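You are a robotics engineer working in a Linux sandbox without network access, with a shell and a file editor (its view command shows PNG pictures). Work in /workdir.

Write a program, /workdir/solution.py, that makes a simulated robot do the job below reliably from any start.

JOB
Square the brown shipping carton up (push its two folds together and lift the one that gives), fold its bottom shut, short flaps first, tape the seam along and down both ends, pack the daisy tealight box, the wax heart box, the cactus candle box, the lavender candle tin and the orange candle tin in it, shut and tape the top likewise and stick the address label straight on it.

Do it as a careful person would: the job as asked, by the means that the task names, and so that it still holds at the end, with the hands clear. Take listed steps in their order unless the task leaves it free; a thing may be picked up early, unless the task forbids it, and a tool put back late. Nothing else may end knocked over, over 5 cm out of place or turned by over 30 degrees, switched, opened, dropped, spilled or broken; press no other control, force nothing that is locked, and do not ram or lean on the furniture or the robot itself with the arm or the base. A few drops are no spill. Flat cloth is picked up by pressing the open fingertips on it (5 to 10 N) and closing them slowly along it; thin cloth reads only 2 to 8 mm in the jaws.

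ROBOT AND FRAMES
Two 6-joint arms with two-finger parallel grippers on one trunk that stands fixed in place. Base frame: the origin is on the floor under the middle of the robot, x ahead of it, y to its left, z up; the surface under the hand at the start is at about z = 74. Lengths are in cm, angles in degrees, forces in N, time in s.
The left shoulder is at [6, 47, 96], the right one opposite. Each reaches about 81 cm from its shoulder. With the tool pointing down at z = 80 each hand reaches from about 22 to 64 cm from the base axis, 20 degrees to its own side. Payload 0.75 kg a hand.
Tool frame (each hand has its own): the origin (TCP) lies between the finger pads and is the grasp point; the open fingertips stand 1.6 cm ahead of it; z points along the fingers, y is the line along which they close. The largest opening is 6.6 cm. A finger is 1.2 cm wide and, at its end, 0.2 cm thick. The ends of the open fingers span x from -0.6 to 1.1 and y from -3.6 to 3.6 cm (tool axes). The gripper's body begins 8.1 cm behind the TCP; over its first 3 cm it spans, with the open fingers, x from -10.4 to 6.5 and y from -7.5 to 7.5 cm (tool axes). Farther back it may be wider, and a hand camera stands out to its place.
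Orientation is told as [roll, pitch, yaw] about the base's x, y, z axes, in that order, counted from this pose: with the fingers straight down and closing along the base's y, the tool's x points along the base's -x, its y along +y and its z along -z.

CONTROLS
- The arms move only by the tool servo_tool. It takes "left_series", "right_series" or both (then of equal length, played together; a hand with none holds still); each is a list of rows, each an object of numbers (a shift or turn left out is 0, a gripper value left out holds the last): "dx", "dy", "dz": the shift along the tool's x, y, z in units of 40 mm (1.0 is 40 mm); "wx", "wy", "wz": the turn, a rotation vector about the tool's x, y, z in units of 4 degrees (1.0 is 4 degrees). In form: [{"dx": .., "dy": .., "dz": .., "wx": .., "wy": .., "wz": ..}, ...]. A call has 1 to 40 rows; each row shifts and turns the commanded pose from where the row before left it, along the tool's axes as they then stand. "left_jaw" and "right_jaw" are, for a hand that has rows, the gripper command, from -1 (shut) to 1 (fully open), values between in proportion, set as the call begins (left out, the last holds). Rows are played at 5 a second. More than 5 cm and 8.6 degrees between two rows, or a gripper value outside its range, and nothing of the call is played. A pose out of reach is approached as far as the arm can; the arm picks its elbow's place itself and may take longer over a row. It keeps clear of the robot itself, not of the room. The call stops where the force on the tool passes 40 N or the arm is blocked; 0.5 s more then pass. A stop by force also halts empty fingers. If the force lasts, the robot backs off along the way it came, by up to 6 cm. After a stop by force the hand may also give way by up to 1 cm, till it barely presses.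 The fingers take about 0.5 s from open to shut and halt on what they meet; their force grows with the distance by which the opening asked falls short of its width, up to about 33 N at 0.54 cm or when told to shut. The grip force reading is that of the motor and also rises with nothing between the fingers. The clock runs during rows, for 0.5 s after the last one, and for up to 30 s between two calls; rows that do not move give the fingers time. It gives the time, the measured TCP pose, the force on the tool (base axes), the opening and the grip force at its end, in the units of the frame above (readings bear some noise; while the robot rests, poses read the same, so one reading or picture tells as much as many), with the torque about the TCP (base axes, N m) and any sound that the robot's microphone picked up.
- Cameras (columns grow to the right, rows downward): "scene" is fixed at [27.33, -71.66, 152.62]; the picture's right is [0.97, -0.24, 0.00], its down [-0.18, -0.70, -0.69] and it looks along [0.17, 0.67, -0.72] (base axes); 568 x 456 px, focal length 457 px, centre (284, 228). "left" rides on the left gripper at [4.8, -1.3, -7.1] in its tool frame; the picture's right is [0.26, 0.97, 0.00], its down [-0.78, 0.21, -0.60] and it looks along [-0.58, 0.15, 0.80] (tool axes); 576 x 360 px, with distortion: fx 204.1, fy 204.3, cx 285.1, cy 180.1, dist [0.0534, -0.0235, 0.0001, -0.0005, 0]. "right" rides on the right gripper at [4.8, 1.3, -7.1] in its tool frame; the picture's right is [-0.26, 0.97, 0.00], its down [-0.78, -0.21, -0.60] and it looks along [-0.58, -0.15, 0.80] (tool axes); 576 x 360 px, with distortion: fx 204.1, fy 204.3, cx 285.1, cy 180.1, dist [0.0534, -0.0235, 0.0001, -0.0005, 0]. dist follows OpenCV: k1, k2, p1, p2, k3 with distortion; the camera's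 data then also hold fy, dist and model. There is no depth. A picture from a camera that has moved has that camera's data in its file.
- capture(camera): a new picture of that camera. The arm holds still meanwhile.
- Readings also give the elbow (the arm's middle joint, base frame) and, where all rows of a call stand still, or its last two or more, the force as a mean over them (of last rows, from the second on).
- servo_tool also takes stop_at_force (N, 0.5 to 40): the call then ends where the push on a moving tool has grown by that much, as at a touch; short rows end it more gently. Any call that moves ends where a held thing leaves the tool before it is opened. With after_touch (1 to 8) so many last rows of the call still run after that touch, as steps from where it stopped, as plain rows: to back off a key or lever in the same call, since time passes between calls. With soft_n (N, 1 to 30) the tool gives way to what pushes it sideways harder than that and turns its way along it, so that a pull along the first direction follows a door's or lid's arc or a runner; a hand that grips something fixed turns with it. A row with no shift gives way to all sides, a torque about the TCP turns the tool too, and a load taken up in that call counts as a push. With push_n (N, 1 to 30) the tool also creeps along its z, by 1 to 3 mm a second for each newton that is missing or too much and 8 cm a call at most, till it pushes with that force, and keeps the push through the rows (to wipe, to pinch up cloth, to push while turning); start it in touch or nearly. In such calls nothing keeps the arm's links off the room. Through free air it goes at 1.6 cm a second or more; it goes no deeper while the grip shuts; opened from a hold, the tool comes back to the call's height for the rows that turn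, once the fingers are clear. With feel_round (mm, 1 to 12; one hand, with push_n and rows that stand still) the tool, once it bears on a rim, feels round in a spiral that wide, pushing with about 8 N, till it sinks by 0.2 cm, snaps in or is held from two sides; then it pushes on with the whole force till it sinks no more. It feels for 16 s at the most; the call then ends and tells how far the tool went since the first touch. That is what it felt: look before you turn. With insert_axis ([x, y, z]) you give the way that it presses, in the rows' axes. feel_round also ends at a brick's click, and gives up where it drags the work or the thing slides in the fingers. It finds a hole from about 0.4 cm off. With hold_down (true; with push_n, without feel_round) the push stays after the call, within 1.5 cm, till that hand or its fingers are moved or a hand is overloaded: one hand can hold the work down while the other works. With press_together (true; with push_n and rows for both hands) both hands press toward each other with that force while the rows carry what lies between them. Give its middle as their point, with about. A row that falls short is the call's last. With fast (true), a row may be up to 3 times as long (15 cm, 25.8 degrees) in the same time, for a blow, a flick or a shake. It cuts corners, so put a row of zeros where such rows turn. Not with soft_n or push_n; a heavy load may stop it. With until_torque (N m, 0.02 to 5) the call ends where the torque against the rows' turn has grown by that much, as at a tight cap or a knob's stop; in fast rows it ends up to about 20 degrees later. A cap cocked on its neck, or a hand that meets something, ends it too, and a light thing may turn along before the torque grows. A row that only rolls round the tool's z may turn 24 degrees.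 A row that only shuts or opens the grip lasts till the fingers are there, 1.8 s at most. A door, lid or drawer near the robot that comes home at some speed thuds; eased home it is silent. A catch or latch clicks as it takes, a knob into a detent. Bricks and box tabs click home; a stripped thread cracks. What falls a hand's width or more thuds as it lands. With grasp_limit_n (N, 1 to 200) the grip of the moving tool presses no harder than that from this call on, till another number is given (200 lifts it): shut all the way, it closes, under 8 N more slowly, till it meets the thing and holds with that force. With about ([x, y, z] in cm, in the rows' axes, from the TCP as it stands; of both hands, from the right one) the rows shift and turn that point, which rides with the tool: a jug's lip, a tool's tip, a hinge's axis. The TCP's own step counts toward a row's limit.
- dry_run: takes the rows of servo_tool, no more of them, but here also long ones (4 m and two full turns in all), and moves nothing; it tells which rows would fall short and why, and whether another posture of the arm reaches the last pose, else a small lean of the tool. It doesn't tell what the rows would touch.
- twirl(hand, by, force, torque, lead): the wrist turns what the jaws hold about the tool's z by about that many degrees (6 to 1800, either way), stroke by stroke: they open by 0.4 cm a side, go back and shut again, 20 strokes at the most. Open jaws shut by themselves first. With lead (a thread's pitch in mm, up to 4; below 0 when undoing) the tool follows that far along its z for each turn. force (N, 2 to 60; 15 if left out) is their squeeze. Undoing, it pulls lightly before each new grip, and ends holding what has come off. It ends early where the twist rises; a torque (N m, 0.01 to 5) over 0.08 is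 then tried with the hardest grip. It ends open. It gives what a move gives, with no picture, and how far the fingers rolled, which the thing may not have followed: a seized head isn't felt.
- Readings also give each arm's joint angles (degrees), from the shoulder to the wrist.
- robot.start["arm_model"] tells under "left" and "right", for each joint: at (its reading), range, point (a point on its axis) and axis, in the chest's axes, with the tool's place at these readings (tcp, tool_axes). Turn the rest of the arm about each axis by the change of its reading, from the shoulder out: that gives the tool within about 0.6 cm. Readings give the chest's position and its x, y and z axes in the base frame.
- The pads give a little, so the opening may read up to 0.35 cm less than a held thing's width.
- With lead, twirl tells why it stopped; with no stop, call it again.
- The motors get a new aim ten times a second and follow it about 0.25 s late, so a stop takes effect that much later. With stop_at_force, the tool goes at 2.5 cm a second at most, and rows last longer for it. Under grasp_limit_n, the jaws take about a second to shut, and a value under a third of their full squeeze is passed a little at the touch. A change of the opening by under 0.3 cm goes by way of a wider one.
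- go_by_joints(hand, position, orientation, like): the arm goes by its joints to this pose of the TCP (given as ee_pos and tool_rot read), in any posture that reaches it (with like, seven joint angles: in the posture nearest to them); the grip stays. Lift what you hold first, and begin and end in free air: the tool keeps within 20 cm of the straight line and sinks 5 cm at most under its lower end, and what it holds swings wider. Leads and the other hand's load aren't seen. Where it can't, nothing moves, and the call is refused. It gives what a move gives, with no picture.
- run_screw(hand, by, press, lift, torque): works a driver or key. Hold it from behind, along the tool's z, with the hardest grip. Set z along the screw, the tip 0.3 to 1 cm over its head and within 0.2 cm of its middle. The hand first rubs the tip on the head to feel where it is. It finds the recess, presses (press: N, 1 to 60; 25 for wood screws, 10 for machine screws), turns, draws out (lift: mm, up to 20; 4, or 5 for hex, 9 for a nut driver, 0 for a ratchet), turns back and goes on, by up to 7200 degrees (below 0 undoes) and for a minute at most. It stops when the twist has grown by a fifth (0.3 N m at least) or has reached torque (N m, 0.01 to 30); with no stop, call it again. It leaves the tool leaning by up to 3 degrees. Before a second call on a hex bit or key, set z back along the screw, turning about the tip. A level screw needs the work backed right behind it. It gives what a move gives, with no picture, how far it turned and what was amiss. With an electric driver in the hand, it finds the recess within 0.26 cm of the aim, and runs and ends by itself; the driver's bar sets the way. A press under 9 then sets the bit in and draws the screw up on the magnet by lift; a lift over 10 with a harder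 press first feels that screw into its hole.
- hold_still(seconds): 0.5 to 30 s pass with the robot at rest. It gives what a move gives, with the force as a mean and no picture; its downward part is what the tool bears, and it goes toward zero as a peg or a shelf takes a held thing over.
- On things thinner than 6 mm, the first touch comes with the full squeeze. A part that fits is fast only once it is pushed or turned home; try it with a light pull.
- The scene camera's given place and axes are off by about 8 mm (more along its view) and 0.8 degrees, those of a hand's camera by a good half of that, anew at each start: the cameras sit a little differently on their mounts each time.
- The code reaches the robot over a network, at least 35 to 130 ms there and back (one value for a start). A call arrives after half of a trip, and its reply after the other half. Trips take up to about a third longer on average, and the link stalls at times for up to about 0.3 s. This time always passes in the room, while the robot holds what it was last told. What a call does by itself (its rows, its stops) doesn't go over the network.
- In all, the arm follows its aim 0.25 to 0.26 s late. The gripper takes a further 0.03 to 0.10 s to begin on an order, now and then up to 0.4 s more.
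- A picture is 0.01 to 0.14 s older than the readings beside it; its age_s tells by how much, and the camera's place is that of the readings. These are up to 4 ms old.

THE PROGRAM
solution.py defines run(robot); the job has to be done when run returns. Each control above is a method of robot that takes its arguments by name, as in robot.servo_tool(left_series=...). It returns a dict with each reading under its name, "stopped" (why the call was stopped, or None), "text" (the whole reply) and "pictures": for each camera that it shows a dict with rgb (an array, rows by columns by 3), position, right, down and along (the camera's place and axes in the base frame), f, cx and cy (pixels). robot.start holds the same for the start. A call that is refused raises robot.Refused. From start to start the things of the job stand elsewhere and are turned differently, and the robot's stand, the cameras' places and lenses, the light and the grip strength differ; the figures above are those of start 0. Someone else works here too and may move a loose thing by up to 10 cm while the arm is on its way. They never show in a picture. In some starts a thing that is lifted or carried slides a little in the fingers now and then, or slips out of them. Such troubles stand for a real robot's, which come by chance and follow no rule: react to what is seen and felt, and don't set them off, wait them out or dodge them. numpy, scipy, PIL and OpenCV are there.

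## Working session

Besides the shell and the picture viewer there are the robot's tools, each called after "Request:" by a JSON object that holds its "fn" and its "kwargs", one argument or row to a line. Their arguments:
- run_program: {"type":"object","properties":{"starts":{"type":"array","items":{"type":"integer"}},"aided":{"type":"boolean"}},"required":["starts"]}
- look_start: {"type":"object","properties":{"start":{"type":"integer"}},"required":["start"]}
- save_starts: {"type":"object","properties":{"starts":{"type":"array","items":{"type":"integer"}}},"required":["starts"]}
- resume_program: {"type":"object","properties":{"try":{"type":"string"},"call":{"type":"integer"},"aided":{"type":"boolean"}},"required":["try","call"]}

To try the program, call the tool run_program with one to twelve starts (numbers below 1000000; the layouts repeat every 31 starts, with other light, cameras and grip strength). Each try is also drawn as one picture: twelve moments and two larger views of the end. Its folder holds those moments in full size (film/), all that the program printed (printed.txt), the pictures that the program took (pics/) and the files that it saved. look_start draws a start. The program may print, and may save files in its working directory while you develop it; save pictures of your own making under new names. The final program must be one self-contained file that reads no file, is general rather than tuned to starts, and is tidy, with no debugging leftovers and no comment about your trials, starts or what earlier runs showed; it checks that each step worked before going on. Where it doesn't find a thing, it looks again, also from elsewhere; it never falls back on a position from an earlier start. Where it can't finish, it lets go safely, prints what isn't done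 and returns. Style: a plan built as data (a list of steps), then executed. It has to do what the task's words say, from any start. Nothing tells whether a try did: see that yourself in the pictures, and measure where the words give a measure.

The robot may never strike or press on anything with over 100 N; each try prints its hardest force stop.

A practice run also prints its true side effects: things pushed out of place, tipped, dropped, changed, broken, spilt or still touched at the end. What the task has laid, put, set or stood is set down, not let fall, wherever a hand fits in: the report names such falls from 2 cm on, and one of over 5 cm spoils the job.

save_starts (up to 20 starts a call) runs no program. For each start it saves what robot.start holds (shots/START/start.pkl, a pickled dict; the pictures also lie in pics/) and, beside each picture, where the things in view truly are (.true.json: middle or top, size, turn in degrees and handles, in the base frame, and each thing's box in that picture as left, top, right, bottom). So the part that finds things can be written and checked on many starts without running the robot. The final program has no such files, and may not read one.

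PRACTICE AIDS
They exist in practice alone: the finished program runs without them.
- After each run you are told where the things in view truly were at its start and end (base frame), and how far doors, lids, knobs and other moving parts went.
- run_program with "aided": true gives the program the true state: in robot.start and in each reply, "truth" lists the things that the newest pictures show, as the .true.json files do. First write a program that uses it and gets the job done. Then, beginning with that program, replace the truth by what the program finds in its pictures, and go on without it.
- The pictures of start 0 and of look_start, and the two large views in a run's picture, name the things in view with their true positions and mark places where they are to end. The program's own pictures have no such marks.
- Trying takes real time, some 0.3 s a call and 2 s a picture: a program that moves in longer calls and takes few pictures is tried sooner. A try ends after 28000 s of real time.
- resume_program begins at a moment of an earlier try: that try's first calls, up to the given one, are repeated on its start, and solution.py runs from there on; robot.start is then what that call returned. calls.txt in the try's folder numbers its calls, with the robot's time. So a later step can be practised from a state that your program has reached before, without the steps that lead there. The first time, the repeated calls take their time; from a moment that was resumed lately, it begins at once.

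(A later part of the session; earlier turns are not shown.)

View /workdir/tmp/a.png

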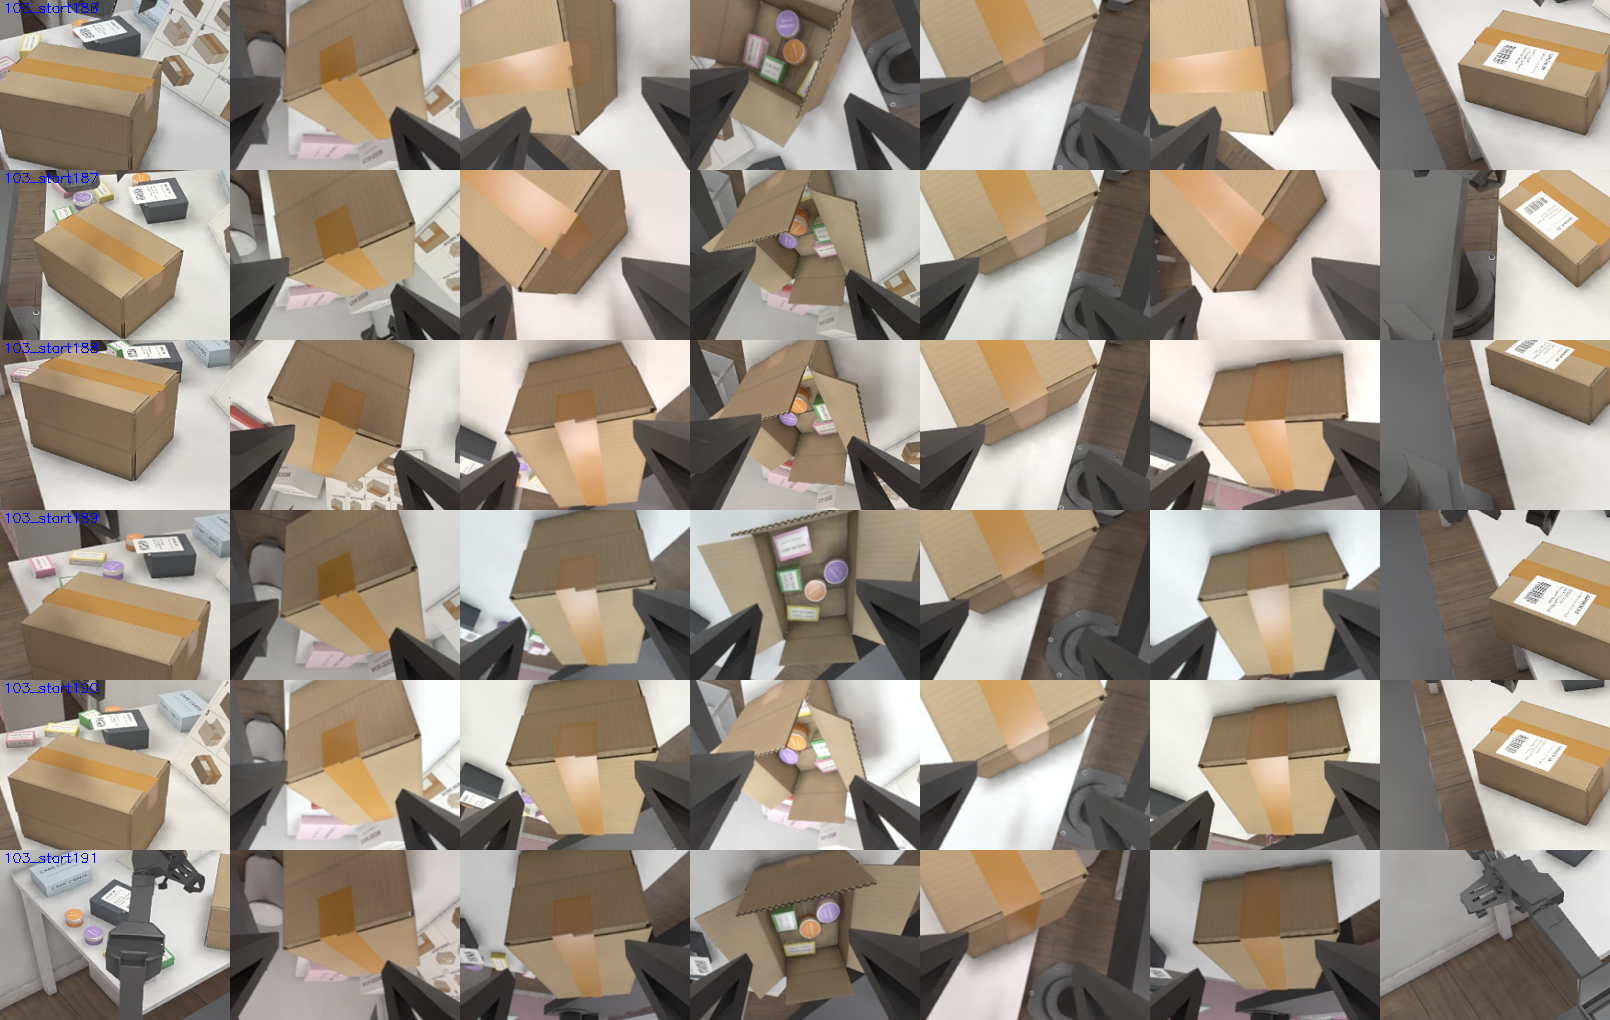

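View /workdir/tmp/b.png

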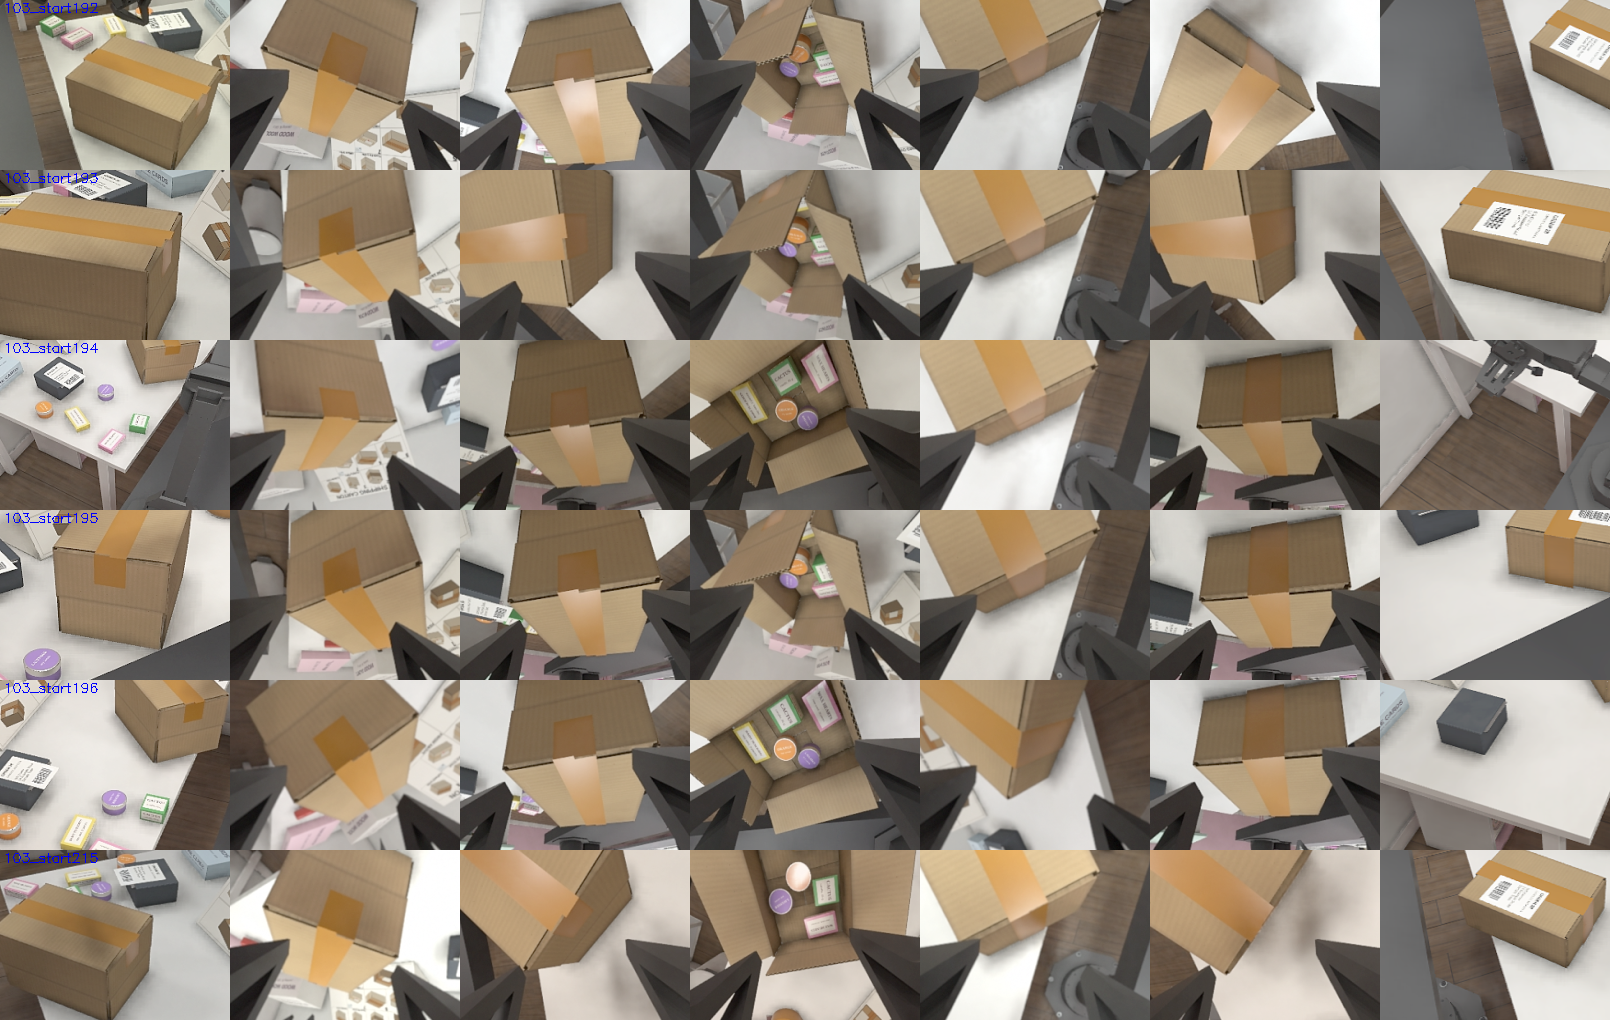

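```bash
cd /workdir && dev/b TRIES=4 && tail -3 solution.py
```

```text
    except Exception as e: log('ABORT',repr(e),[(f.name,f.line[:70]) for f in traceback.extract_tb(e.__traceback__)[-4:]])
    log('wall',round(time.time()-t0),'cpu',round(time.process_time()))
TRIES=4
```

Request:
{"fn": "run_program", "kwargs": {
  "starts": [197,198,199,200,201,202,203,204,205,206,207,208],
  "aided": true
}}

```text
start 197: the program ran to its end; ended at 1360 s after 663 calls; force stops 0; side effects: none; picture: runs/104_start197/film.png
truly, at the start (base frame, cm): brown shipping carton middle [41.7, -11.5, 74.2], turned -84.0 degrees; daisy tealight box middle [42.2, 21.9, 75.2], turned -75.0 degrees; brown shipping carton inside top [37.3, -12.0, 82.8], turned -84.0 degrees; wax heart box middle [33.7, 25.1, 75.3], turned -82.0 degrees; cactus candle box middle [31.8, 11.5, 76.0], turned -38.0 degrees; lavender candle tin middle [46.2, 9.4, 75.9], turned -85.0 degrees; orange candle tin middle [59.5, 24.9, 75.9], turned 122.0 degrees; address label middle [57.1, 12.1, 81.5], turned -80.0 degrees; brown shipping carton left wall middle [41.4, -8.0, 74.9], turned to 2.0 degrees (shut 90.0, open 0.0); brown shipping carton left bottom flap middle [32.4, -8.9, 74.9], turned to 0.0 degrees (shut 90.0, open 0.0); brown shipping carton front bottom flap middle [32.4, -12.4, 74.2], turned to 0.0 degrees (shut 90.0, open 0.0); brown shipping carton left top flap middle [50.3, -7.2, 74.9], turned to 0.0 degrees (shut 90.0, open 0.0); brown shipping carton front top flap middle [51.1, -10.6, 74.2], turned to 0.0 degrees (shut 90.0, open 0.0); brown shipping carton back wall middle [43.4, -28.4, 75.2], turned to 178.0 degrees (shut 90.0, open 0.0); brown shipping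 carton back bottom flap middle [34.0, -29.3, 75.2], turned to 0.0 degrees (shut 90.0, open 0.0); brown shipping carton right wall middle [43.7, -32.0, 74.5], turned to 2.0 degrees (shut 90.0, open 0.0)
truly, at the end (base frame, cm): brown shipping carton middle [46.2, -11.7, 79.2], turned -49.0 degrees; address label middle [35.3, -18.5, 84.5], turned -139.0 degrees; brown shipping carton back top flap middle [36.4, -20.3, 84.3], turned to 90.3 degrees (shut 90.0, open 0.0); brown shipping carton right top flap middle [44.8, -23.3, 83.9], turned to 90.0 degrees (shut 90.0, open 0.0); brown shipping carton back wall middle [33.1, -23.1, 79.2], turned to 90.4 degrees (shut 90.0, open 0.0); brown shipping carton left top flap middle [34.5, -11.4, 83.9], turned to 90.0 degrees (shut 90.0, open 0.0); brown shipping carton front top flap middle [42.9, -14.5, 84.3], turned to 90.2 degrees (shut 90.0, open 0.0); brown shipping carton right wall middle [47.6, -26.6, 79.2], turned to 89.6 degrees (shut 90.0, open 0.0); brown shipping carton left wall middle [31.7, -8.2, 79.2], turned to 89.6 degrees (shut 90.0, open 0.0)
truly, parts that move: brown shipping carton left wall turns from 90 (shut) to 0 (open) degrees: 2 at the start, 2 to 135 on the way, 89.6 at the end; brown shipping carton left bottom flap turns from 90 (shut) to 0 (open) degrees: 0 at the start, 0 to 150.3 on the way, 89.7 at the end; brown shipping carton front bottom flap turns from 90 (shut) to 0 (open) degrees: 0 at the start, -1.5 to 90.3 on the way, 90 at the end; brown shipping carton left top flap turns from 90 (shut) to 0 (open) degrees: 0 at the start, 0 to 141.6 on the way, 90 at the end; brown shipping carton front top flap turns from 90 (shut) to 0 (open) degrees: 0 at the start, -85.1 to 90.3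 on the way, 90.2 at the end; brown shipping carton back wall turns from 90 (shut) to 0 (open) degrees: 178 at the start, 45 to 178 on the way, 90.4 at the end; brown shipping carton back bottom flap turns from 90 (shut) to 0 (open) degrees: 0 at the start, -1.5 to 90.3 on the way, 90 at the end; brown shipping carton right wall turns from 90 (shut) to 0 (open) degrees: 2 at the start, 2 to 135 on the way, 89.6 at the end

start 198: the program ran to its end; ended at 1342 s after 665 calls; force stops 0; side effects: none; picture: runs/104_start198/film.png
truly, at the start (base frame, cm): brown shipping carton middle [44.7, -9.6, 74.2], turned -105.0 degrees; daisy tealight box middle [43.0, 14.9, 75.2], turned -172.0 degrees; brown shipping carton inside top [40.4, -8.4, 82.8], turned -105.0 degrees; wax heart box middle [32.3, 22.8, 75.3], turned -4.0 degrees; cactus candle box middle [32.9, 12.4, 76.0], turned -24.0 degrees; lavender candle tin middle [59.4, 24.7, 75.9], turned 23.0 degrees; orange candle tin middle [49.1, 26.1, 75.9], turned 106.0 degrees; address label middle [57.3, 11.5, 81.5], turned -84.0 degrees; brown shipping carton left bottom flap middle [37.0, -3.8, 74.9], turned to 0.0 degrees (shut 90.0, open 0.0); brown shipping carton front bottom flap middle [35.7, -7.1, 74.2], turned to 0.0 degrees (shut 90.0, open 0.0); brown shipping carton back bottom flap middle [31.2, -23.5, 75.2], turned to 0.0 degrees (shut 90.0, open 0.0); brown shipping carton left wall middle [45.7, -6.2, 74.9], turned to 2.0 degrees (shut 90.0, open 0.0); brown shipping carton right bottom flap middle [30.7, -27.0, 74.5], turned to -0.0 degrees (shut 90.0, open 0.0); brown shipping carton back wall middle [40.3, -25.9, 75.2], turned to 178.0 degrees (shut 90.0,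 open 0.0); label feeder middle [59.8, 11.8, 77.7], turned -84.0 degrees; brown shipping carton right wall middle [39.4, -29.4, 74.5], turned to 2.0 degrees (shut 90.0, open 0.0)
truly, at the end (base frame, cm): brown shipping carton middle [47.0, -11.4, 79.2], turned -48.0 degrees; address label middle [36.0, -18.6, 84.5], turned -137.0 degrees; brown shipping carton back top flap middle [37.3, -20.1, 84.3], turned to 90.2 degrees (shut 90.0, open 0.0); brown shipping carton left top flap middle [35.2, -11.3, 83.9], turned to 89.9 degrees (shut 90.0, open 0.0); brown shipping carton back wall middle [34.1, -23.0, 79.2], turned to 89.9 degrees (shut 90.0, open 0.0); brown shipping carton right top flap middle [45.8, -23.0, 83.9], turned to 89.9 degrees (shut 90.0, open 0.0); brown shipping carton front top flap middle [43.8, -14.3, 84.3], turned to 90.2 degrees (shut 90.0, open 0.0); brown shipping carton left wall middle [32.4, -8.1, 79.2], turned to 90.1 degrees (shut 90.0, open 0.0); brown shipping carton right wall middle [48.7, -26.2, 79.2], turned to 90.1 degrees (shut 90.0, open 0.0)
truly, parts that move: brown shipping carton left bottom flap turns from 90 (shut) to 0 (open) degrees: 0 at the start, 0 to 150 on the way, 89.7 at the end; brown shipping carton front bottom flap turns from 90 (shut) to 0 (open) degrees: 0 at the start, 0 to 90.5 on the way, 90.1 at the end; brown shipping carton back bottom flap turns from 90 (shut) to 0 (open) degrees: 0 at the start, 0 to 90.5 on the way, 90 at the end; brown shipping carton left wall turns from 90 (shut) to 0 (open) degrees: 2 at the start, 2 to 135 on the way, 90.1 at the end; brown shipping carton right bottom flap turns from 90 (shut) to 0 (open) degrees: -0 at the start, -0 to 154.2 on the way, 89.7 at the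 end; brown shipping carton back wall turns from 90 (shut) to 0 (open) degrees: 178 at the start, 45 to 178 on the way, 89.9 at the end; brown shipping carton right wall turns from 90 (shut) to 0 (open) degrees: 2 at the start, 2 to 135 on the way, 90.1 at the end; brown shipping carton back top flap turns from 90 (shut) to 0 (open) degrees: 0 at the start, -90.1 to 90.3 on the way, 90.2 at the end

start 199: the program ran to its end; ended at 1347 s after 671 calls; force stops 0; side effects: none; picture: runs/104_start199/film.png
truly, at the start (base frame, cm): daisy tealight box middle [48.8, 23.9, 75.2], turned 166.0 degrees; brown shipping carton inside top [45.0, -12.7, 82.8], turned -97.0 degrees; wax heart box middle [30.3, 23.1, 75.3], turned -76.0 degrees; cactus candle box middle [40.4, 5.3, 76.0], turned 30.0 degrees; lavender candle tin middle [41.5, 14.6, 75.9], turned -127.0 degrees; orange candle tin middle [61.2, 24.4, 75.9], turned -178.0 degrees; address label middle [55.6, 11.6, 81.5], turned -120.0 degrees; brown shipping carton left bottom flap middle [41.0, -8.7, 74.9], turned to 0.0 degrees (shut 90.0, open 0.0); brown shipping carton front bottom flap middle [40.1, -12.1, 74.2], turned to 0.0 degrees (shut 90.0, open 0.0); label feeder middle [57.8, 10.3, 77.7], turned -120.0 degrees; brown shipping carton back bottom flap middle [37.9, -29.0, 75.2], turned to 0.0 degrees (shut 90.0, open 0.0); brown shipping carton left wall middle [49.9, -9.8, 74.9], turned to 2.0 degrees (shut 90.0, open 0.0); brown shipping carton back wall middle [47.2, -30.2, 75.2], turned to 178.0 degrees (shut 90.0, open 0.0); brown shipping carton left top flap middle [58.8, -11.0, 74.9], turned to 0.0 degrees (shut 90.0, open 0.0); brown shipping carton front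 top flap middle [58.7, -14.5, 74.2], turned to 0.0 degrees (shut 90.0, open 0.0); brown shipping carton back top flap middle [56.5, -31.4, 75.2], turned to 0.0 degrees (shut 90.0, open 0.0)
truly, at the end (base frame, cm): brown shipping carton middle [47.6, -11.3, 79.2], turned -50.0 degrees; address label middle [36.7, -18.3, 84.5], turned -140.0 degrees; brown shipping carton right top flap middle [46.1, -23.0, 83.9], turned to 90.0 degrees (shut 90.0, open 0.0); brown shipping carton back top flap middle [37.7, -19.9, 84.3], turned to 90.3 degrees (shut 90.0, open 0.0); red tape gun middle [54.0, -51.3, 76.9], turned 11.0 degrees; brown shipping carton back wall middle [34.5, -22.7, 79.2], turned to 90.5 degrees (shut 90.0, open 0.0); brown shipping carton right wall middle [48.9, -26.3, 79.2], turned to 89.5 degrees (shut 90.0, open 0.0); brown shipping carton front top flap middle [44.3, -14.1, 84.3], turned to 90.2 degrees (shut 90.0, open 0.0); brown shipping carton left top flap middle [35.9, -11.0, 83.9], turned to 90.0 degrees (shut 90.0, open 0.0)
truly, parts that move: brown shipping carton left bottom flap turns from 90 (shut) to 0 (open) degrees: 0 at the start, 0 to 150.4 on the way, 89.7 at the end; brown shipping carton front bottom flap turns from 90 (shut) to 0 (open) degrees: 0 at the start, 0 to 90.5 on the way, 90 at the end; brown shipping carton back bottom flap turns from 90 (shut) to 0 (open) degrees: 0 at the start, 0 to 90.4 on the way, 90 at the end; brown shipping carton left wall turns from 90 (shut) to 0 (open) degrees: 2 at the start, 2 to 135 on the way, 89.5 at the end; brown shipping carton back wall turns from 90 (shut) to 0 (open) degrees: 178 at the start, 45 to 178 on the way, 90.5 at the end; brown shipping carton left top flap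 turns from 90 (shut) to 0 (open) degrees: 0 at the start, 0 to 141.6 on the way, 90 at the end; brown shipping carton front top flap turns from 90 (shut) to 0 (open) degrees: 0 at the start, -86.5 to 90.3 on the way, 90.2 at the end; brown shipping carton back top flap turns from 90 (shut) to 0 (open) degrees: 0 at the start, -90 to 90.3 on the way, 90.3 at the end

start 200: the program ran to its end; ended at 1354 s after 661 calls; force stops 0; side effects: none; picture: runs/104_start200/film.png
truly, at the start (base frame, cm): brown shipping carton middle [49.8, -13.5, 74.2], turned -90.0 degrees; daisy tealight box middle [45.5, 15.8, 75.2], turned -99.0 degrees; brown shipping carton inside top [45.3, -13.5, 82.8], turned -90.0 degrees; wax heart box middle [35.3, 12.9, 75.3], turned -177.0 degrees; cactus candle box middle [36.2, 2.5, 76.0], turned 97.0 degrees; lavender candle tin middle [46.1, 6.7, 75.9], turned 81.0 degrees; orange candle tin middle [55.8, 20.7, 75.9], turned 57.0 degrees; address label middle [60.8, 8.0, 81.5], turned -90.0 degrees; label feeder middle [63.4, 8.0, 77.7], turned -90.0 degrees; brown shipping carton left bottom flap middle [40.8, -10.0, 74.9], turned to 0.0 degrees (shut 90.0, open 0.0); brown shipping carton front bottom flap middle [40.4, -13.5, 74.2], turned to 0.0 degrees (shut 90.0, open 0.0); brown shipping carton back bottom flap middle [40.4, -30.5, 75.2], turned to 0.0 degrees (shut 90.0, open 0.0); brown shipping carton left wall middle [49.8, -10.0, 74.9], turned to 2.0 degrees (shut 90.0, open 0.0); brown shipping carton right bottom flap middle [40.8, -34.0, 74.5], turned to -0.0 degrees (shut 90.0, open 0.0); brown shipping carton back wall middle [49.8, -30.5, 75.2], turned to 178.0 degrees (shut 90.0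, open 0.0); brown shipping carton left top flap middle [58.8, -10.0, 74.9], turned to 0.0 degrees (shut 90.0, open 0.0)
truly, at the end (base frame, cm): brown shipping carton middle [47.5, -10.8, 79.2], turned -49.0 degrees; address label middle [36.7, -18.0, 84.5], turned -138.0 degrees; brown shipping carton back top flap middle [37.7, -19.4, 84.3], turned to 90.2 degrees (shut 90.0, open 0.0); brown shipping carton right top flap middle [46.2, -22.4, 83.9], turned to 89.9 degrees (shut 90.0, open 0.0); brown shipping carton back wall middle [34.5, -22.3, 79.2], turned to 90.0 degrees (shut 90.0, open 0.0); brown shipping carton left top flap middle [35.8, -10.7, 83.9], turned to 89.9 degrees (shut 90.0, open 0.0); brown shipping carton front top flap middle [44.3, -13.7, 84.3], turned to 90.2 degrees (shut 90.0, open 0.0); brown shipping carton right wall middle [49.1, -25.7, 79.2], turned to 90.0 degrees (shut 90.0, open 0.0); brown shipping carton left wall middle [32.9, -7.4, 79.2], turned to 90.0 degrees (shut 90.0, open 0.0)
truly, parts that move: brown shipping carton left bottom flap turns from 90 (shut) to 0 (open) degrees: 0 at the start, 0 to 150.3 on the way, 89.7 at the end; brown shipping carton front bottom flap turns from 90 (shut) to 0 (open) degrees: 0 at the start, -1 to 90.3 on the way, 90 at the end; brown shipping carton back bottom flap turns from 90 (shut) to 0 (open) degrees: 0 at the start, -0.7 to 90.3 on the way, 90 at the end; brown shipping carton left wall turns from 90 (shut) to 0 (open) degrees: 2 at the start, 2 to 135 on the way, 90 at the end; brown shipping carton right bottom flap turns from 90 (shut) to 0 (open) degrees: -0 at the start, -0 to 147.7 on the way, 89.8 at the end; brown shipping carton back wall turns from 90 (shut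) to 0 (open) degrees: 178 at the start, 45 to 178 on the way, 90 at the end; brown shipping carton left top flap turns from 90 (shut) to 0 (open) degrees: 0 at the start, 0 to 141.3 on the way, 89.9 at the end; brown shipping carton right wall turns from 90 (shut) to 0 (open) degrees: 2 at the start, 2 to 135 on the way, 90 at the end

start 201: the program ran to its end; ended at 1404 s after 684 calls; force stops 0; side effects: none; picture: runs/104_start201/film.png
truly, at the start (base frame, cm): brown shipping carton middle [44.8, -8.5, 74.2], turned -90.0 degrees; daisy tealight box middle [40.3, 22.0, 75.2], turned -87.0 degrees; brown shipping carton inside top [40.3, -8.5, 82.8], turned -90.0 degrees; wax heart box middle [60.1, 25.5, 75.3], turned 102.0 degrees; cactus candle box middle [29.1, 11.9, 76.0], turned 106.0 degrees; lavender candle tin middle [46.3, 12.2, 75.9], turned 54.0 degrees; orange candle tin middle [48.9, 26.7, 75.9], turned 84.0 degrees; address label middle [55.8, 13.0, 81.5], turned -90.0 degrees; brown shipping carton left bottom flap middle [35.8, -5.0, 74.9], turned to 0.0 degrees (shut 90.0, open 0.0); brown shipping carton front bottom flap middle [35.4, -8.5, 74.2], turned to 0.0 degrees (shut 90.0, open 0.0); brown shipping carton left wall middle [44.8, -5.0, 74.9], turned to 2.0 degrees (shut 90.0, open 0.0); brown shipping carton back bottom flap middle [35.4, -25.5, 75.2], turned to 0.0 degrees (shut 90.0, open 0.0); brown shipping carton right bottom flap middle [35.8, -29.0, 74.5], turned to -0.0 degrees (shut 90.0, open 0.0); brown shipping carton back wall middle [44.8, -25.5, 75.2], turned to 178.0 degrees (shut 90.0, open 0.0); brown shipping carton left top flap middle [53.8, -5.0, 74.9], turned to 0.0 degrees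 (shut 90.0, open 0.0); brown shipping carton front top flap middle [54.2, -8.5, 74.2], turned to 0.0 degrees (shut 90.0, open 0.0)
truly, at the end (base frame, cm): brown shipping carton middle [47.1, -11.5, 79.2], turned -49.0 degrees; address label middle [36.4, -18.2, 84.5], turned -139.0 degrees; brown shipping carton back top flap middle [37.3, -20.1, 84.3], turned to 90.3 degrees (shut 90.0, open 0.0); brown shipping carton left top flap middle [35.4, -11.2, 83.9], turned to 90.0 degrees (shut 90.0, open 0.0); brown shipping carton back wall middle [34.0, -22.9, 79.2], turned to 90.3 degrees (shut 90.0, open 0.0); brown shipping carton front top flap middle [43.8, -14.3, 84.3], turned to 90.2 degrees (shut 90.0, open 0.0); brown shipping carton left wall middle [32.6, -8.0, 79.2], turned to 89.7 degrees (shut 90.0, open 0.0); brown shipping carton right top flap middle [45.7, -23.2, 83.9], turned to 90.0 degrees (shut 90.0, open 0.0); brown shipping carton right wall middle [48.5, -26.4, 79.2], turned to 89.7 degrees (shut 90.0, open 0.0)
truly, parts that move: brown shipping carton left bottom flap turns from 90 (shut) to 0 (open) degrees: 0 at the start, 0 to 150.5 on the way, 89.7 at the end; brown shipping carton front bottom flap turns from 90 (shut) to 0 (open) degrees: 0 at the start, 0 to 90.4 on the way, 90 at the end; brown shipping carton left wall turns from 90 (shut) to 0 (open) degrees: 2 at the start, 2 to 135 on the way, 89.7 at the end; brown shipping carton back bottom flap turns from 90 (shut) to 0 (open) degrees: 0 at the start, 0 to 90.4 on the way, 90 at the end; brown shipping carton right bottom flap turns from 90 (shut) to 0 (open) degrees: -0 at the start, -0 to 155.5 on the way, 89.8 at the end; brown shipping carton back wall turns from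 90 (shut) to 0 (open) degrees: 178 at the start, 45 to 178 on the way, 90.3 at the end; brown shipping carton left top flap turns from 90 (shut) to 0 (open) degrees: 0 at the start, 0 to 141.5 on the way, 90 at the end; brown shipping carton front top flap turns from 90 (shut) to 0 (open) degrees: 0 at the start, -83.4 to 90.3 on the way, 90.2 at the end

start 202: the program ran to its end; ended at 1325 s after 629 calls; force stops 0; side effects: none; picture: runs/104_start202/film.png
truly, at the start (base frame, cm): brown shipping carton middle [43.1, -10.6, 74.2], turned -102.0 degrees; daisy tealight box middle [43.9, 22.5, 75.2], turned -90.0 degrees; brown shipping carton inside top [38.8, -9.7, 82.8], turned -102.0 degrees; wax heart box middle [33.4, 26.7, 75.3], turned 156.0 degrees; cactus candle box middle [30.9, 10.1, 76.0], turned 18.0 degrees; lavender candle tin middle [41.1, 10.5, 75.9], turned -111.0 degrees; orange candle tin middle [56.0, 25.2, 75.9], turned -103.0 degrees; address label middle [59.6, 12.0, 81.5], turned -98.0 degrees; brown shipping carton left bottom flap middle [35.1, -5.3, 74.9], turned to 0.0 degrees (shut 90.0, open 0.0); brown shipping carton front bottom flap middle [33.9, -8.7, 74.2], turned to 0.0 degrees (shut 90.0, open 0.0); brown shipping carton back bottom flap middle [30.4, -25.3, 75.2], turned to 0.0 degrees (shut 90.0, open 0.0); brown shipping carton left wall middle [43.9, -7.2, 74.9], turned to 2.0 degrees (shut 90.0, open 0.0); brown shipping carton back wall middle [39.6, -27.2, 75.2], turned to 178.0 degrees (shut 90.0, open 0.0); brown shipping carton left top flap middle [52.7, -9.0, 74.9], turned to 0.0 degrees (shut 90.0, open 0.0); brown shipping carton front top flap middle [52.3, -12.5, 74.2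], turned to 0.0 degrees (shut 90.0, open 0.0); label feeder middle [62.2, 11.6, 77.7], turned -98.0 degrees
truly, at the end (base frame, cm): brown shipping carton middle [47.0, -10.5, 79.2], turned -49.0 degrees; address label middle [36.0, -17.5, 84.5], turned -139.0 degrees; brown shipping carton right top flap middle [45.5, -22.2, 83.9], turned to 90.0 degrees (shut 90.0, open 0.0); brown shipping carton back top flap middle [37.2, -19.2, 84.3], turned to 90.3 degrees (shut 90.0, open 0.0); red tape gun middle [52.0, -53.1, 76.9], turned 15.0 degrees; brown shipping carton back wall middle [33.9, -22.0, 79.2], turned to 90.5 degrees (shut 90.0, open 0.0); brown shipping carton right wall middle [48.4, -25.5, 79.2], turned to 89.5 degrees (shut 90.0, open 0.0); brown shipping carton front top flap middle [43.7, -13.4, 84.3], turned to 90.2 degrees (shut 90.0, open 0.0); brown shipping carton left top flap middle [35.3, -10.3, 83.9], turned to 90.0 degrees (shut 90.0, open 0.0)
truly, parts that move: brown shipping carton left bottom flap turns from 90 (shut) to 0 (open) degrees: 0 at the start, 0 to 147.2 on the way, 89.7 at the end; brown shipping carton front bottom flap turns from 90 (shut) to 0 (open) degrees: 0 at the start, 0 to 90.3 on the way, 90 at the end; brown shipping carton back bottom flap turns from 90 (shut) to 0 (open) degrees: 0 at the start, 0 to 90.3 on the way, 90 at the end; brown shipping carton left wall turns from 90 (shut) to 0 (open) degrees: 2 at the start, 2 to 135 on the way, 89.5 at the end; brown shipping carton back wall turns from 90 (shut) to 0 (open) degrees: 178 at the start, 45 to 178 on the way, 90.5 at the end; brown shipping carton left top flap turns from 90 (shut) to 0 (open) degrees: 0 at the start, 0 to 141.7 on the way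, 90 at the end; brown shipping carton front top flap turns from 90 (shut) to 0 (open) degrees: 0 at the start, -87 to 90.3 on the way, 90.2 at the end; brown shipping carton back top flap turns from 90 (shut) to 0 (open) degrees: 0 at the start, -90.7 to 90.3 on the way, 90.3 at the end

start 203: the program ran to its end; ended at 1542 s after 726 calls; force stops 0; side effects: none; picture: runs/104_start203/film.png
truly, at the start (base frame, cm): daisy tealight box middle [43.5, 16.8, 75.2], turned -81.0 degrees; brown shipping carton inside top [45.5, -16.2, 82.8], turned -97.0 degrees; wax heart box middle [33.4, 17.0, 75.3], turned 102.0 degrees; cactus candle box middle [39.7, 3.8, 76.0], turned -49.0 degrees; lavender candle tin middle [49.4, 2.4, 75.9], turned -31.0 degrees; orange candle tin middle [59.5, 19.1, 75.9], turned 134.0 degrees; address label middle [59.9, 7.6, 81.5], turned -90.0 degrees; brown shipping carton left bottom flap middle [41.5, -12.2, 74.9], turned to 0.0 degrees (shut 90.0, open 0.0); brown shipping carton front bottom flap middle [40.7, -15.6, 74.2], turned to 0.0 degrees (shut 90.0, open 0.0); brown shipping carton left wall middle [50.4, -13.3, 74.9], turned to 2.0 degrees (shut 90.0, open 0.0); brown shipping carton back bottom flap middle [38.7, -32.5, 75.2], turned to 0.0 degrees (shut 90.0, open 0.0); brown shipping carton back wall middle [48.0, -33.6, 75.2], turned to 178.0 degrees (shut 90.0, open 0.0); brown shipping carton right bottom flap middle [38.7, -36.1, 74.5], turned to -0.0 degrees (shut 90.0, open 0.0); brown shipping carton left top flap middle [59.3, -14.3, 74.9], turned to 0.0 degrees (shut 90.0, open 0.0); brown shipping carton front top flap middle [59.3, -17.8, 74.2], turned to 0.0 degrees (shut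 90.0, open 0.0); brown shipping carton right wall middle [47.6, -37.1, 74.5], turned to 2.0 degrees (shut 90.0, open 0.0)
truly, at the end (base frame, cm): brown shipping carton middle [46.7, -11.6, 79.2], turned -49.0 degrees; address label middle [35.9, -18.4, 84.5], turned -139.0 degrees; brown shipping carton back top flap middle [36.8, -20.1, 84.3], turned to 90.2 degrees (shut 90.0, open 0.0); brown shipping carton left top flap middle [35.0, -11.3, 83.9], turned to 89.9 degrees (shut 90.0, open 0.0); brown shipping carton back wall middle [33.5, -22.9, 79.2], turned to 90.2 degrees (shut 90.0, open 0.0); brown shipping carton front top flap middle [43.4, -14.4, 84.3], turned to 90.2 degrees (shut 90.0, open 0.0); brown shipping carton left wall middle [32.2, -8.0, 79.2], turned to 89.8 degrees (shut 90.0, open 0.0); brown shipping carton right top flap middle [45.2, -23.3, 83.9], turned to 89.9 degrees (shut 90.0, open 0.0); brown shipping carton right wall middle [48.0, -26.6, 79.2], turned to 89.8 degrees (shut 90.0, open 0.0)
truly, parts that move: brown shipping carton left bottom flap turns from 90 (shut) to 0 (open) degrees: 0 at the start, 0 to 146.7 on the way, 89.7 at the end; brown shipping carton front bottom flap turns from 90 (shut) to 0 (open) degrees: 0 at the start, 0 to 90.5 on the way, 90 at the end; brown shipping carton left wall turns from 90 (shut) to 0 (open) degrees: 2 at the start, 2 to 135 on the way, 89.8 at the end; brown shipping carton back bottom flap turns from 90 (shut) to 0 (open) degrees: 0 at the start, 0 to 90.5 on the way, 90 at the end; brown shipping carton back wall turns from 90 (shut) to 0 (open) degrees: 178 at the start, 45 to 178 on the way, 90.2 at the end; brown shipping carton right bottom flap turns from 90 (shut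) to 0 (open) degrees: -0 at the start, -0 to 156.1 on the way, 89.8 at the end; brown shipping carton left top flap turns from 90 (shut) to 0 (open) degrees: 0 at the start, 0 to 141.5 on the way, 89.9 at the end; brown shipping carton front top flap turns from 90 (shut) to 0 (open) degrees: 0 at the start, -86 to 90.3 on the way, 90.2 at the end

start 204: the program ran to its end; ended at 94 s after 42 calls; force stops 0; side effects: none; picture: runs/104_start204/film.png
truly, at the start (base frame, cm): brown shipping carton middle [39.7, -12.4, 74.2], turned -82.0 degrees; daisy tealight box middle [39.8, 20.1, 75.2], turned -25.0 degrees; brown shipping carton inside top [35.3, -13.1, 82.8], turned -82.0 degrees; wax heart box middle [28.7, 15.2, 75.3], turned -85.0 degrees; cactus candle box middle [30.0, 6.1, 76.0], turned -100.0 degrees; lavender candle tin middle [43.9, 6.1, 75.9], turned 92.0 degrees; orange candle tin middle [54.2, 25.0, 75.9], turned -9.0 degrees; address label middle [53.0, 10.6, 81.5], turned -80.0 degrees; brown shipping carton left bottom flap middle [30.3, -10.3, 74.9], turned to 0.0 degrees (shut 90.0, open 0.0); brown shipping carton front bottom flap middle [30.5, -13.8, 74.2], turned to 0.0 degrees (shut 90.0, open 0.0); brown shipping carton left wall middle [39.2, -9.0, 74.9], turned to 2.0 degrees (shut 90.0, open 0.0); brown shipping carton back bottom flap middle [33.0, -30.6, 75.2], turned to 0.0 degrees (shut 90.0, open 0.0); brown shipping carton left top flap middle [48.1, -7.7, 74.9], turned to 0.0 degrees (shut 90.0, open 0.0); brown shipping carton front top flap middle [49.0, -11.1, 74.2], turned to 0.0 degrees (shut 90.0, open 0.0); brown shipping carton back wall middle [42.2, -29.3, 75.2], turned to 178.0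 degrees (shut 90.0, open 0.0); brown shipping carton back top flap middle [51.5, -27.9, 75.2], turned to 0.0 degrees (shut 90.0, open 0.0)
truly, at the end (base frame, cm): brown shipping carton middle [39.7, -12.4, 74.2], turned -82.0 degrees; daisy tealight box middle [39.8, 20.1, 75.2], turned -25.0 degrees; brown shipping carton inside top [35.3, -13.1, 82.8], turned -82.0 degrees; wax heart box middle [28.7, 15.2, 75.3], turned -85.0 degrees; cactus candle box middle [30.0, 6.1, 76.0], turned -100.0 degrees; lavender candle tin middle [43.9, 6.1, 75.9], turned 92.0 degrees; orange candle tin middle [54.2, 25.0, 75.9], turned -9.0 degrees; address label middle [53.0, 10.6, 81.5], turned -80.0 degrees; red tape gun middle [41.3, -59.7, 76.9], turned -2.0 degrees; brown shipping carton back bottom flap middle [33.0, -30.6, 75.2], turned to 0.0 degrees (shut 90.0, open 0.0); brown shipping carton back wall middle [42.2, -29.3, 75.2], turned to 178.0 degrees (shut 90.0, open 0.0); brown shipping carton back top flap middle [51.5, -27.9, 75.2], turned to 0.0 degrees (shut 90.0, open 0.0)
truly, parts that move: brown shipping carton left bottom flap turns from 90 (shut) to 0 (open) degrees: 0 at the start, 0 to 0 on the way, 0 at the end; brown shipping carton front bottom flap turns from 90 (shut) to 0 (open) degrees: 0 at the start, 0 to 0 on the way, 0 at the end; brown shipping carton left wall turns from 90 (shut) to 0 (open) degrees: 2 at the start, 2 to 2 on the way, 2 at the end; brown shipping carton back bottom flap turns from 90 (shut) to 0 (open) degrees: 0 at the start, 0 to 0 on the way, 0 at the end; brown shipping carton left top flap turns from 90 (shut) to 0 (open) degrees: 0 at the start, 0 to 0 on the way, 0 at the end; brown shipping carton front top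 flap turns from 90 (shut) to 0 (open) degrees: 0 at the start, 0 to 0 on the way, 0 at the end; brown shipping carton back wall turns from 90 (shut) to 0 (open) degrees: 178 at the start, 178 to 178 on the way, 178 at the end; brown shipping carton back top flap turns from 90 (shut) to 0 (open) degrees: 0 at the start, 0 to 0 on the way, 0 at the end

start 205: the program ran to its end; ended at 1416 s after 698 calls; force stops 0; side effects: none; picture: runs/104_start205/film.png
truly, at the start (base frame, cm): brown shipping carton middle [44.5, -8.2, 74.2], turned -85.0 degrees; daisy tealight box middle [43.9, 28.3, 75.2], turned -94.0 degrees; brown shipping carton inside top [40.1, -8.6, 82.8], turned -85.0 degrees; wax heart box middle [34.9, 22.8, 75.3], turned -31.0 degrees; cactus candle box middle [38.5, 12.0, 76.0], turned 35.0 degrees; lavender candle tin middle [50.1, 14.0, 75.9], turned 69.0 degrees; orange candle tin middle [52.2, 28.8, 75.9], turned -87.0 degrees; address label middle [61.6, 16.9, 81.5], turned -94.0 degrees; brown shipping carton left bottom flap middle [35.3, -5.4, 74.9], turned to 0.0 degrees (shut 90.0, open 0.0); brown shipping carton front bottom flap middle [35.1, -9.0, 74.2], turned to 0.0 degrees (shut 90.0, open 0.0); brown shipping carton left wall middle [44.2, -4.7, 74.9], turned to 2.0 degrees (shut 90.0, open 0.0); brown shipping carton back bottom flap middle [36.5, -25.9, 75.2], turned to 0.0 degrees (shut 90.0, open 0.0); brown shipping carton right bottom flap middle [37.2, -29.4, 74.5], turned to -0.0 degrees (shut 90.0, open 0.0); label feeder middle [64.2, 16.7, 77.7], turned -94.0 degrees; brown shipping carton back wall middle [45.9, -25.2, 75.2], turned to 178.0 degrees (shut 90.0, open 0.0); brown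 shipping carton left top flap middle [53.2, -4.0, 74.9], turned to 0.0 degrees (shut 90.0, open 0.0)
truly, at the end (base frame, cm): brown shipping carton middle [47.3, -11.5, 79.2], turned -49.0 degrees; address label middle [36.3, -18.5, 84.5], turned -139.0 degrees; brown shipping carton back top flap middle [37.4, -20.0, 84.3], turned to 90.3 degrees (shut 90.0, open 0.0); brown shipping carton left top flap middle [35.6, -11.2, 83.9], turned to 90.0 degrees (shut 90.0, open 0.0); brown shipping carton back wall middle [34.1, -22.8, 79.2], turned to 90.2 degrees (shut 90.0, open 0.0); brown shipping carton right top flap middle [45.8, -23.1, 83.9], turned to 90.0 degrees (shut 90.0, open 0.0); brown shipping carton front top flap middle [44.0, -14.3, 84.3], turned to 90.2 degrees (shut 90.0, open 0.0); brown shipping carton left wall middle [32.7, -7.9, 79.2], turned to 89.8 degrees (shut 90.0, open 0.0); brown shipping carton right wall middle [48.6, -26.4, 79.2], turned to 89.8 degrees (shut 90.0, open 0.0)
truly, parts that move: brown shipping carton left bottom flap turns from 90 (shut) to 0 (open) degrees: 0 at the start, 0 to 147 on the way, 89.7 at the end; brown shipping carton front bottom flap turns from 90 (shut) to 0 (open) degrees: 0 at the start, 0 to 90.5 on the way, 90 at the end; brown shipping carton left wall turns from 90 (shut) to 0 (open) degrees: 2 at the start, 2 to 135 on the way, 89.8 at the end; brown shipping carton back bottom flap turns from 90 (shut) to 0 (open) degrees: 0 at the start, 0 to 90.4 on the way, 90 at the end; brown shipping carton right bottom flap turns from 90 (shut) to 0 (open) degrees: -0 at the start, -0 to 151.3 on the way, 89.7 at the end; brown shipping carton back wall turns from 90 (shut) to 0 (open) degrees: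 178 at the start, 45 to 178 on the way, 90.2 at the end; brown shipping carton left top flap turns from 90 (shut) to 0 (open) degrees: 0 at the start, 0 to 141.3 on the way, 90 at the end; brown shipping carton right wall turns from 90 (shut) to 0 (open) degrees: 2 at the start, 2 to 135 on the way, 89.8 at the end

start 206: the program ran to its end; ended at 1578 s after 774 calls; force stops 1, the hardest at 40 N; side effects: none; picture: runs/104_start206/film.png
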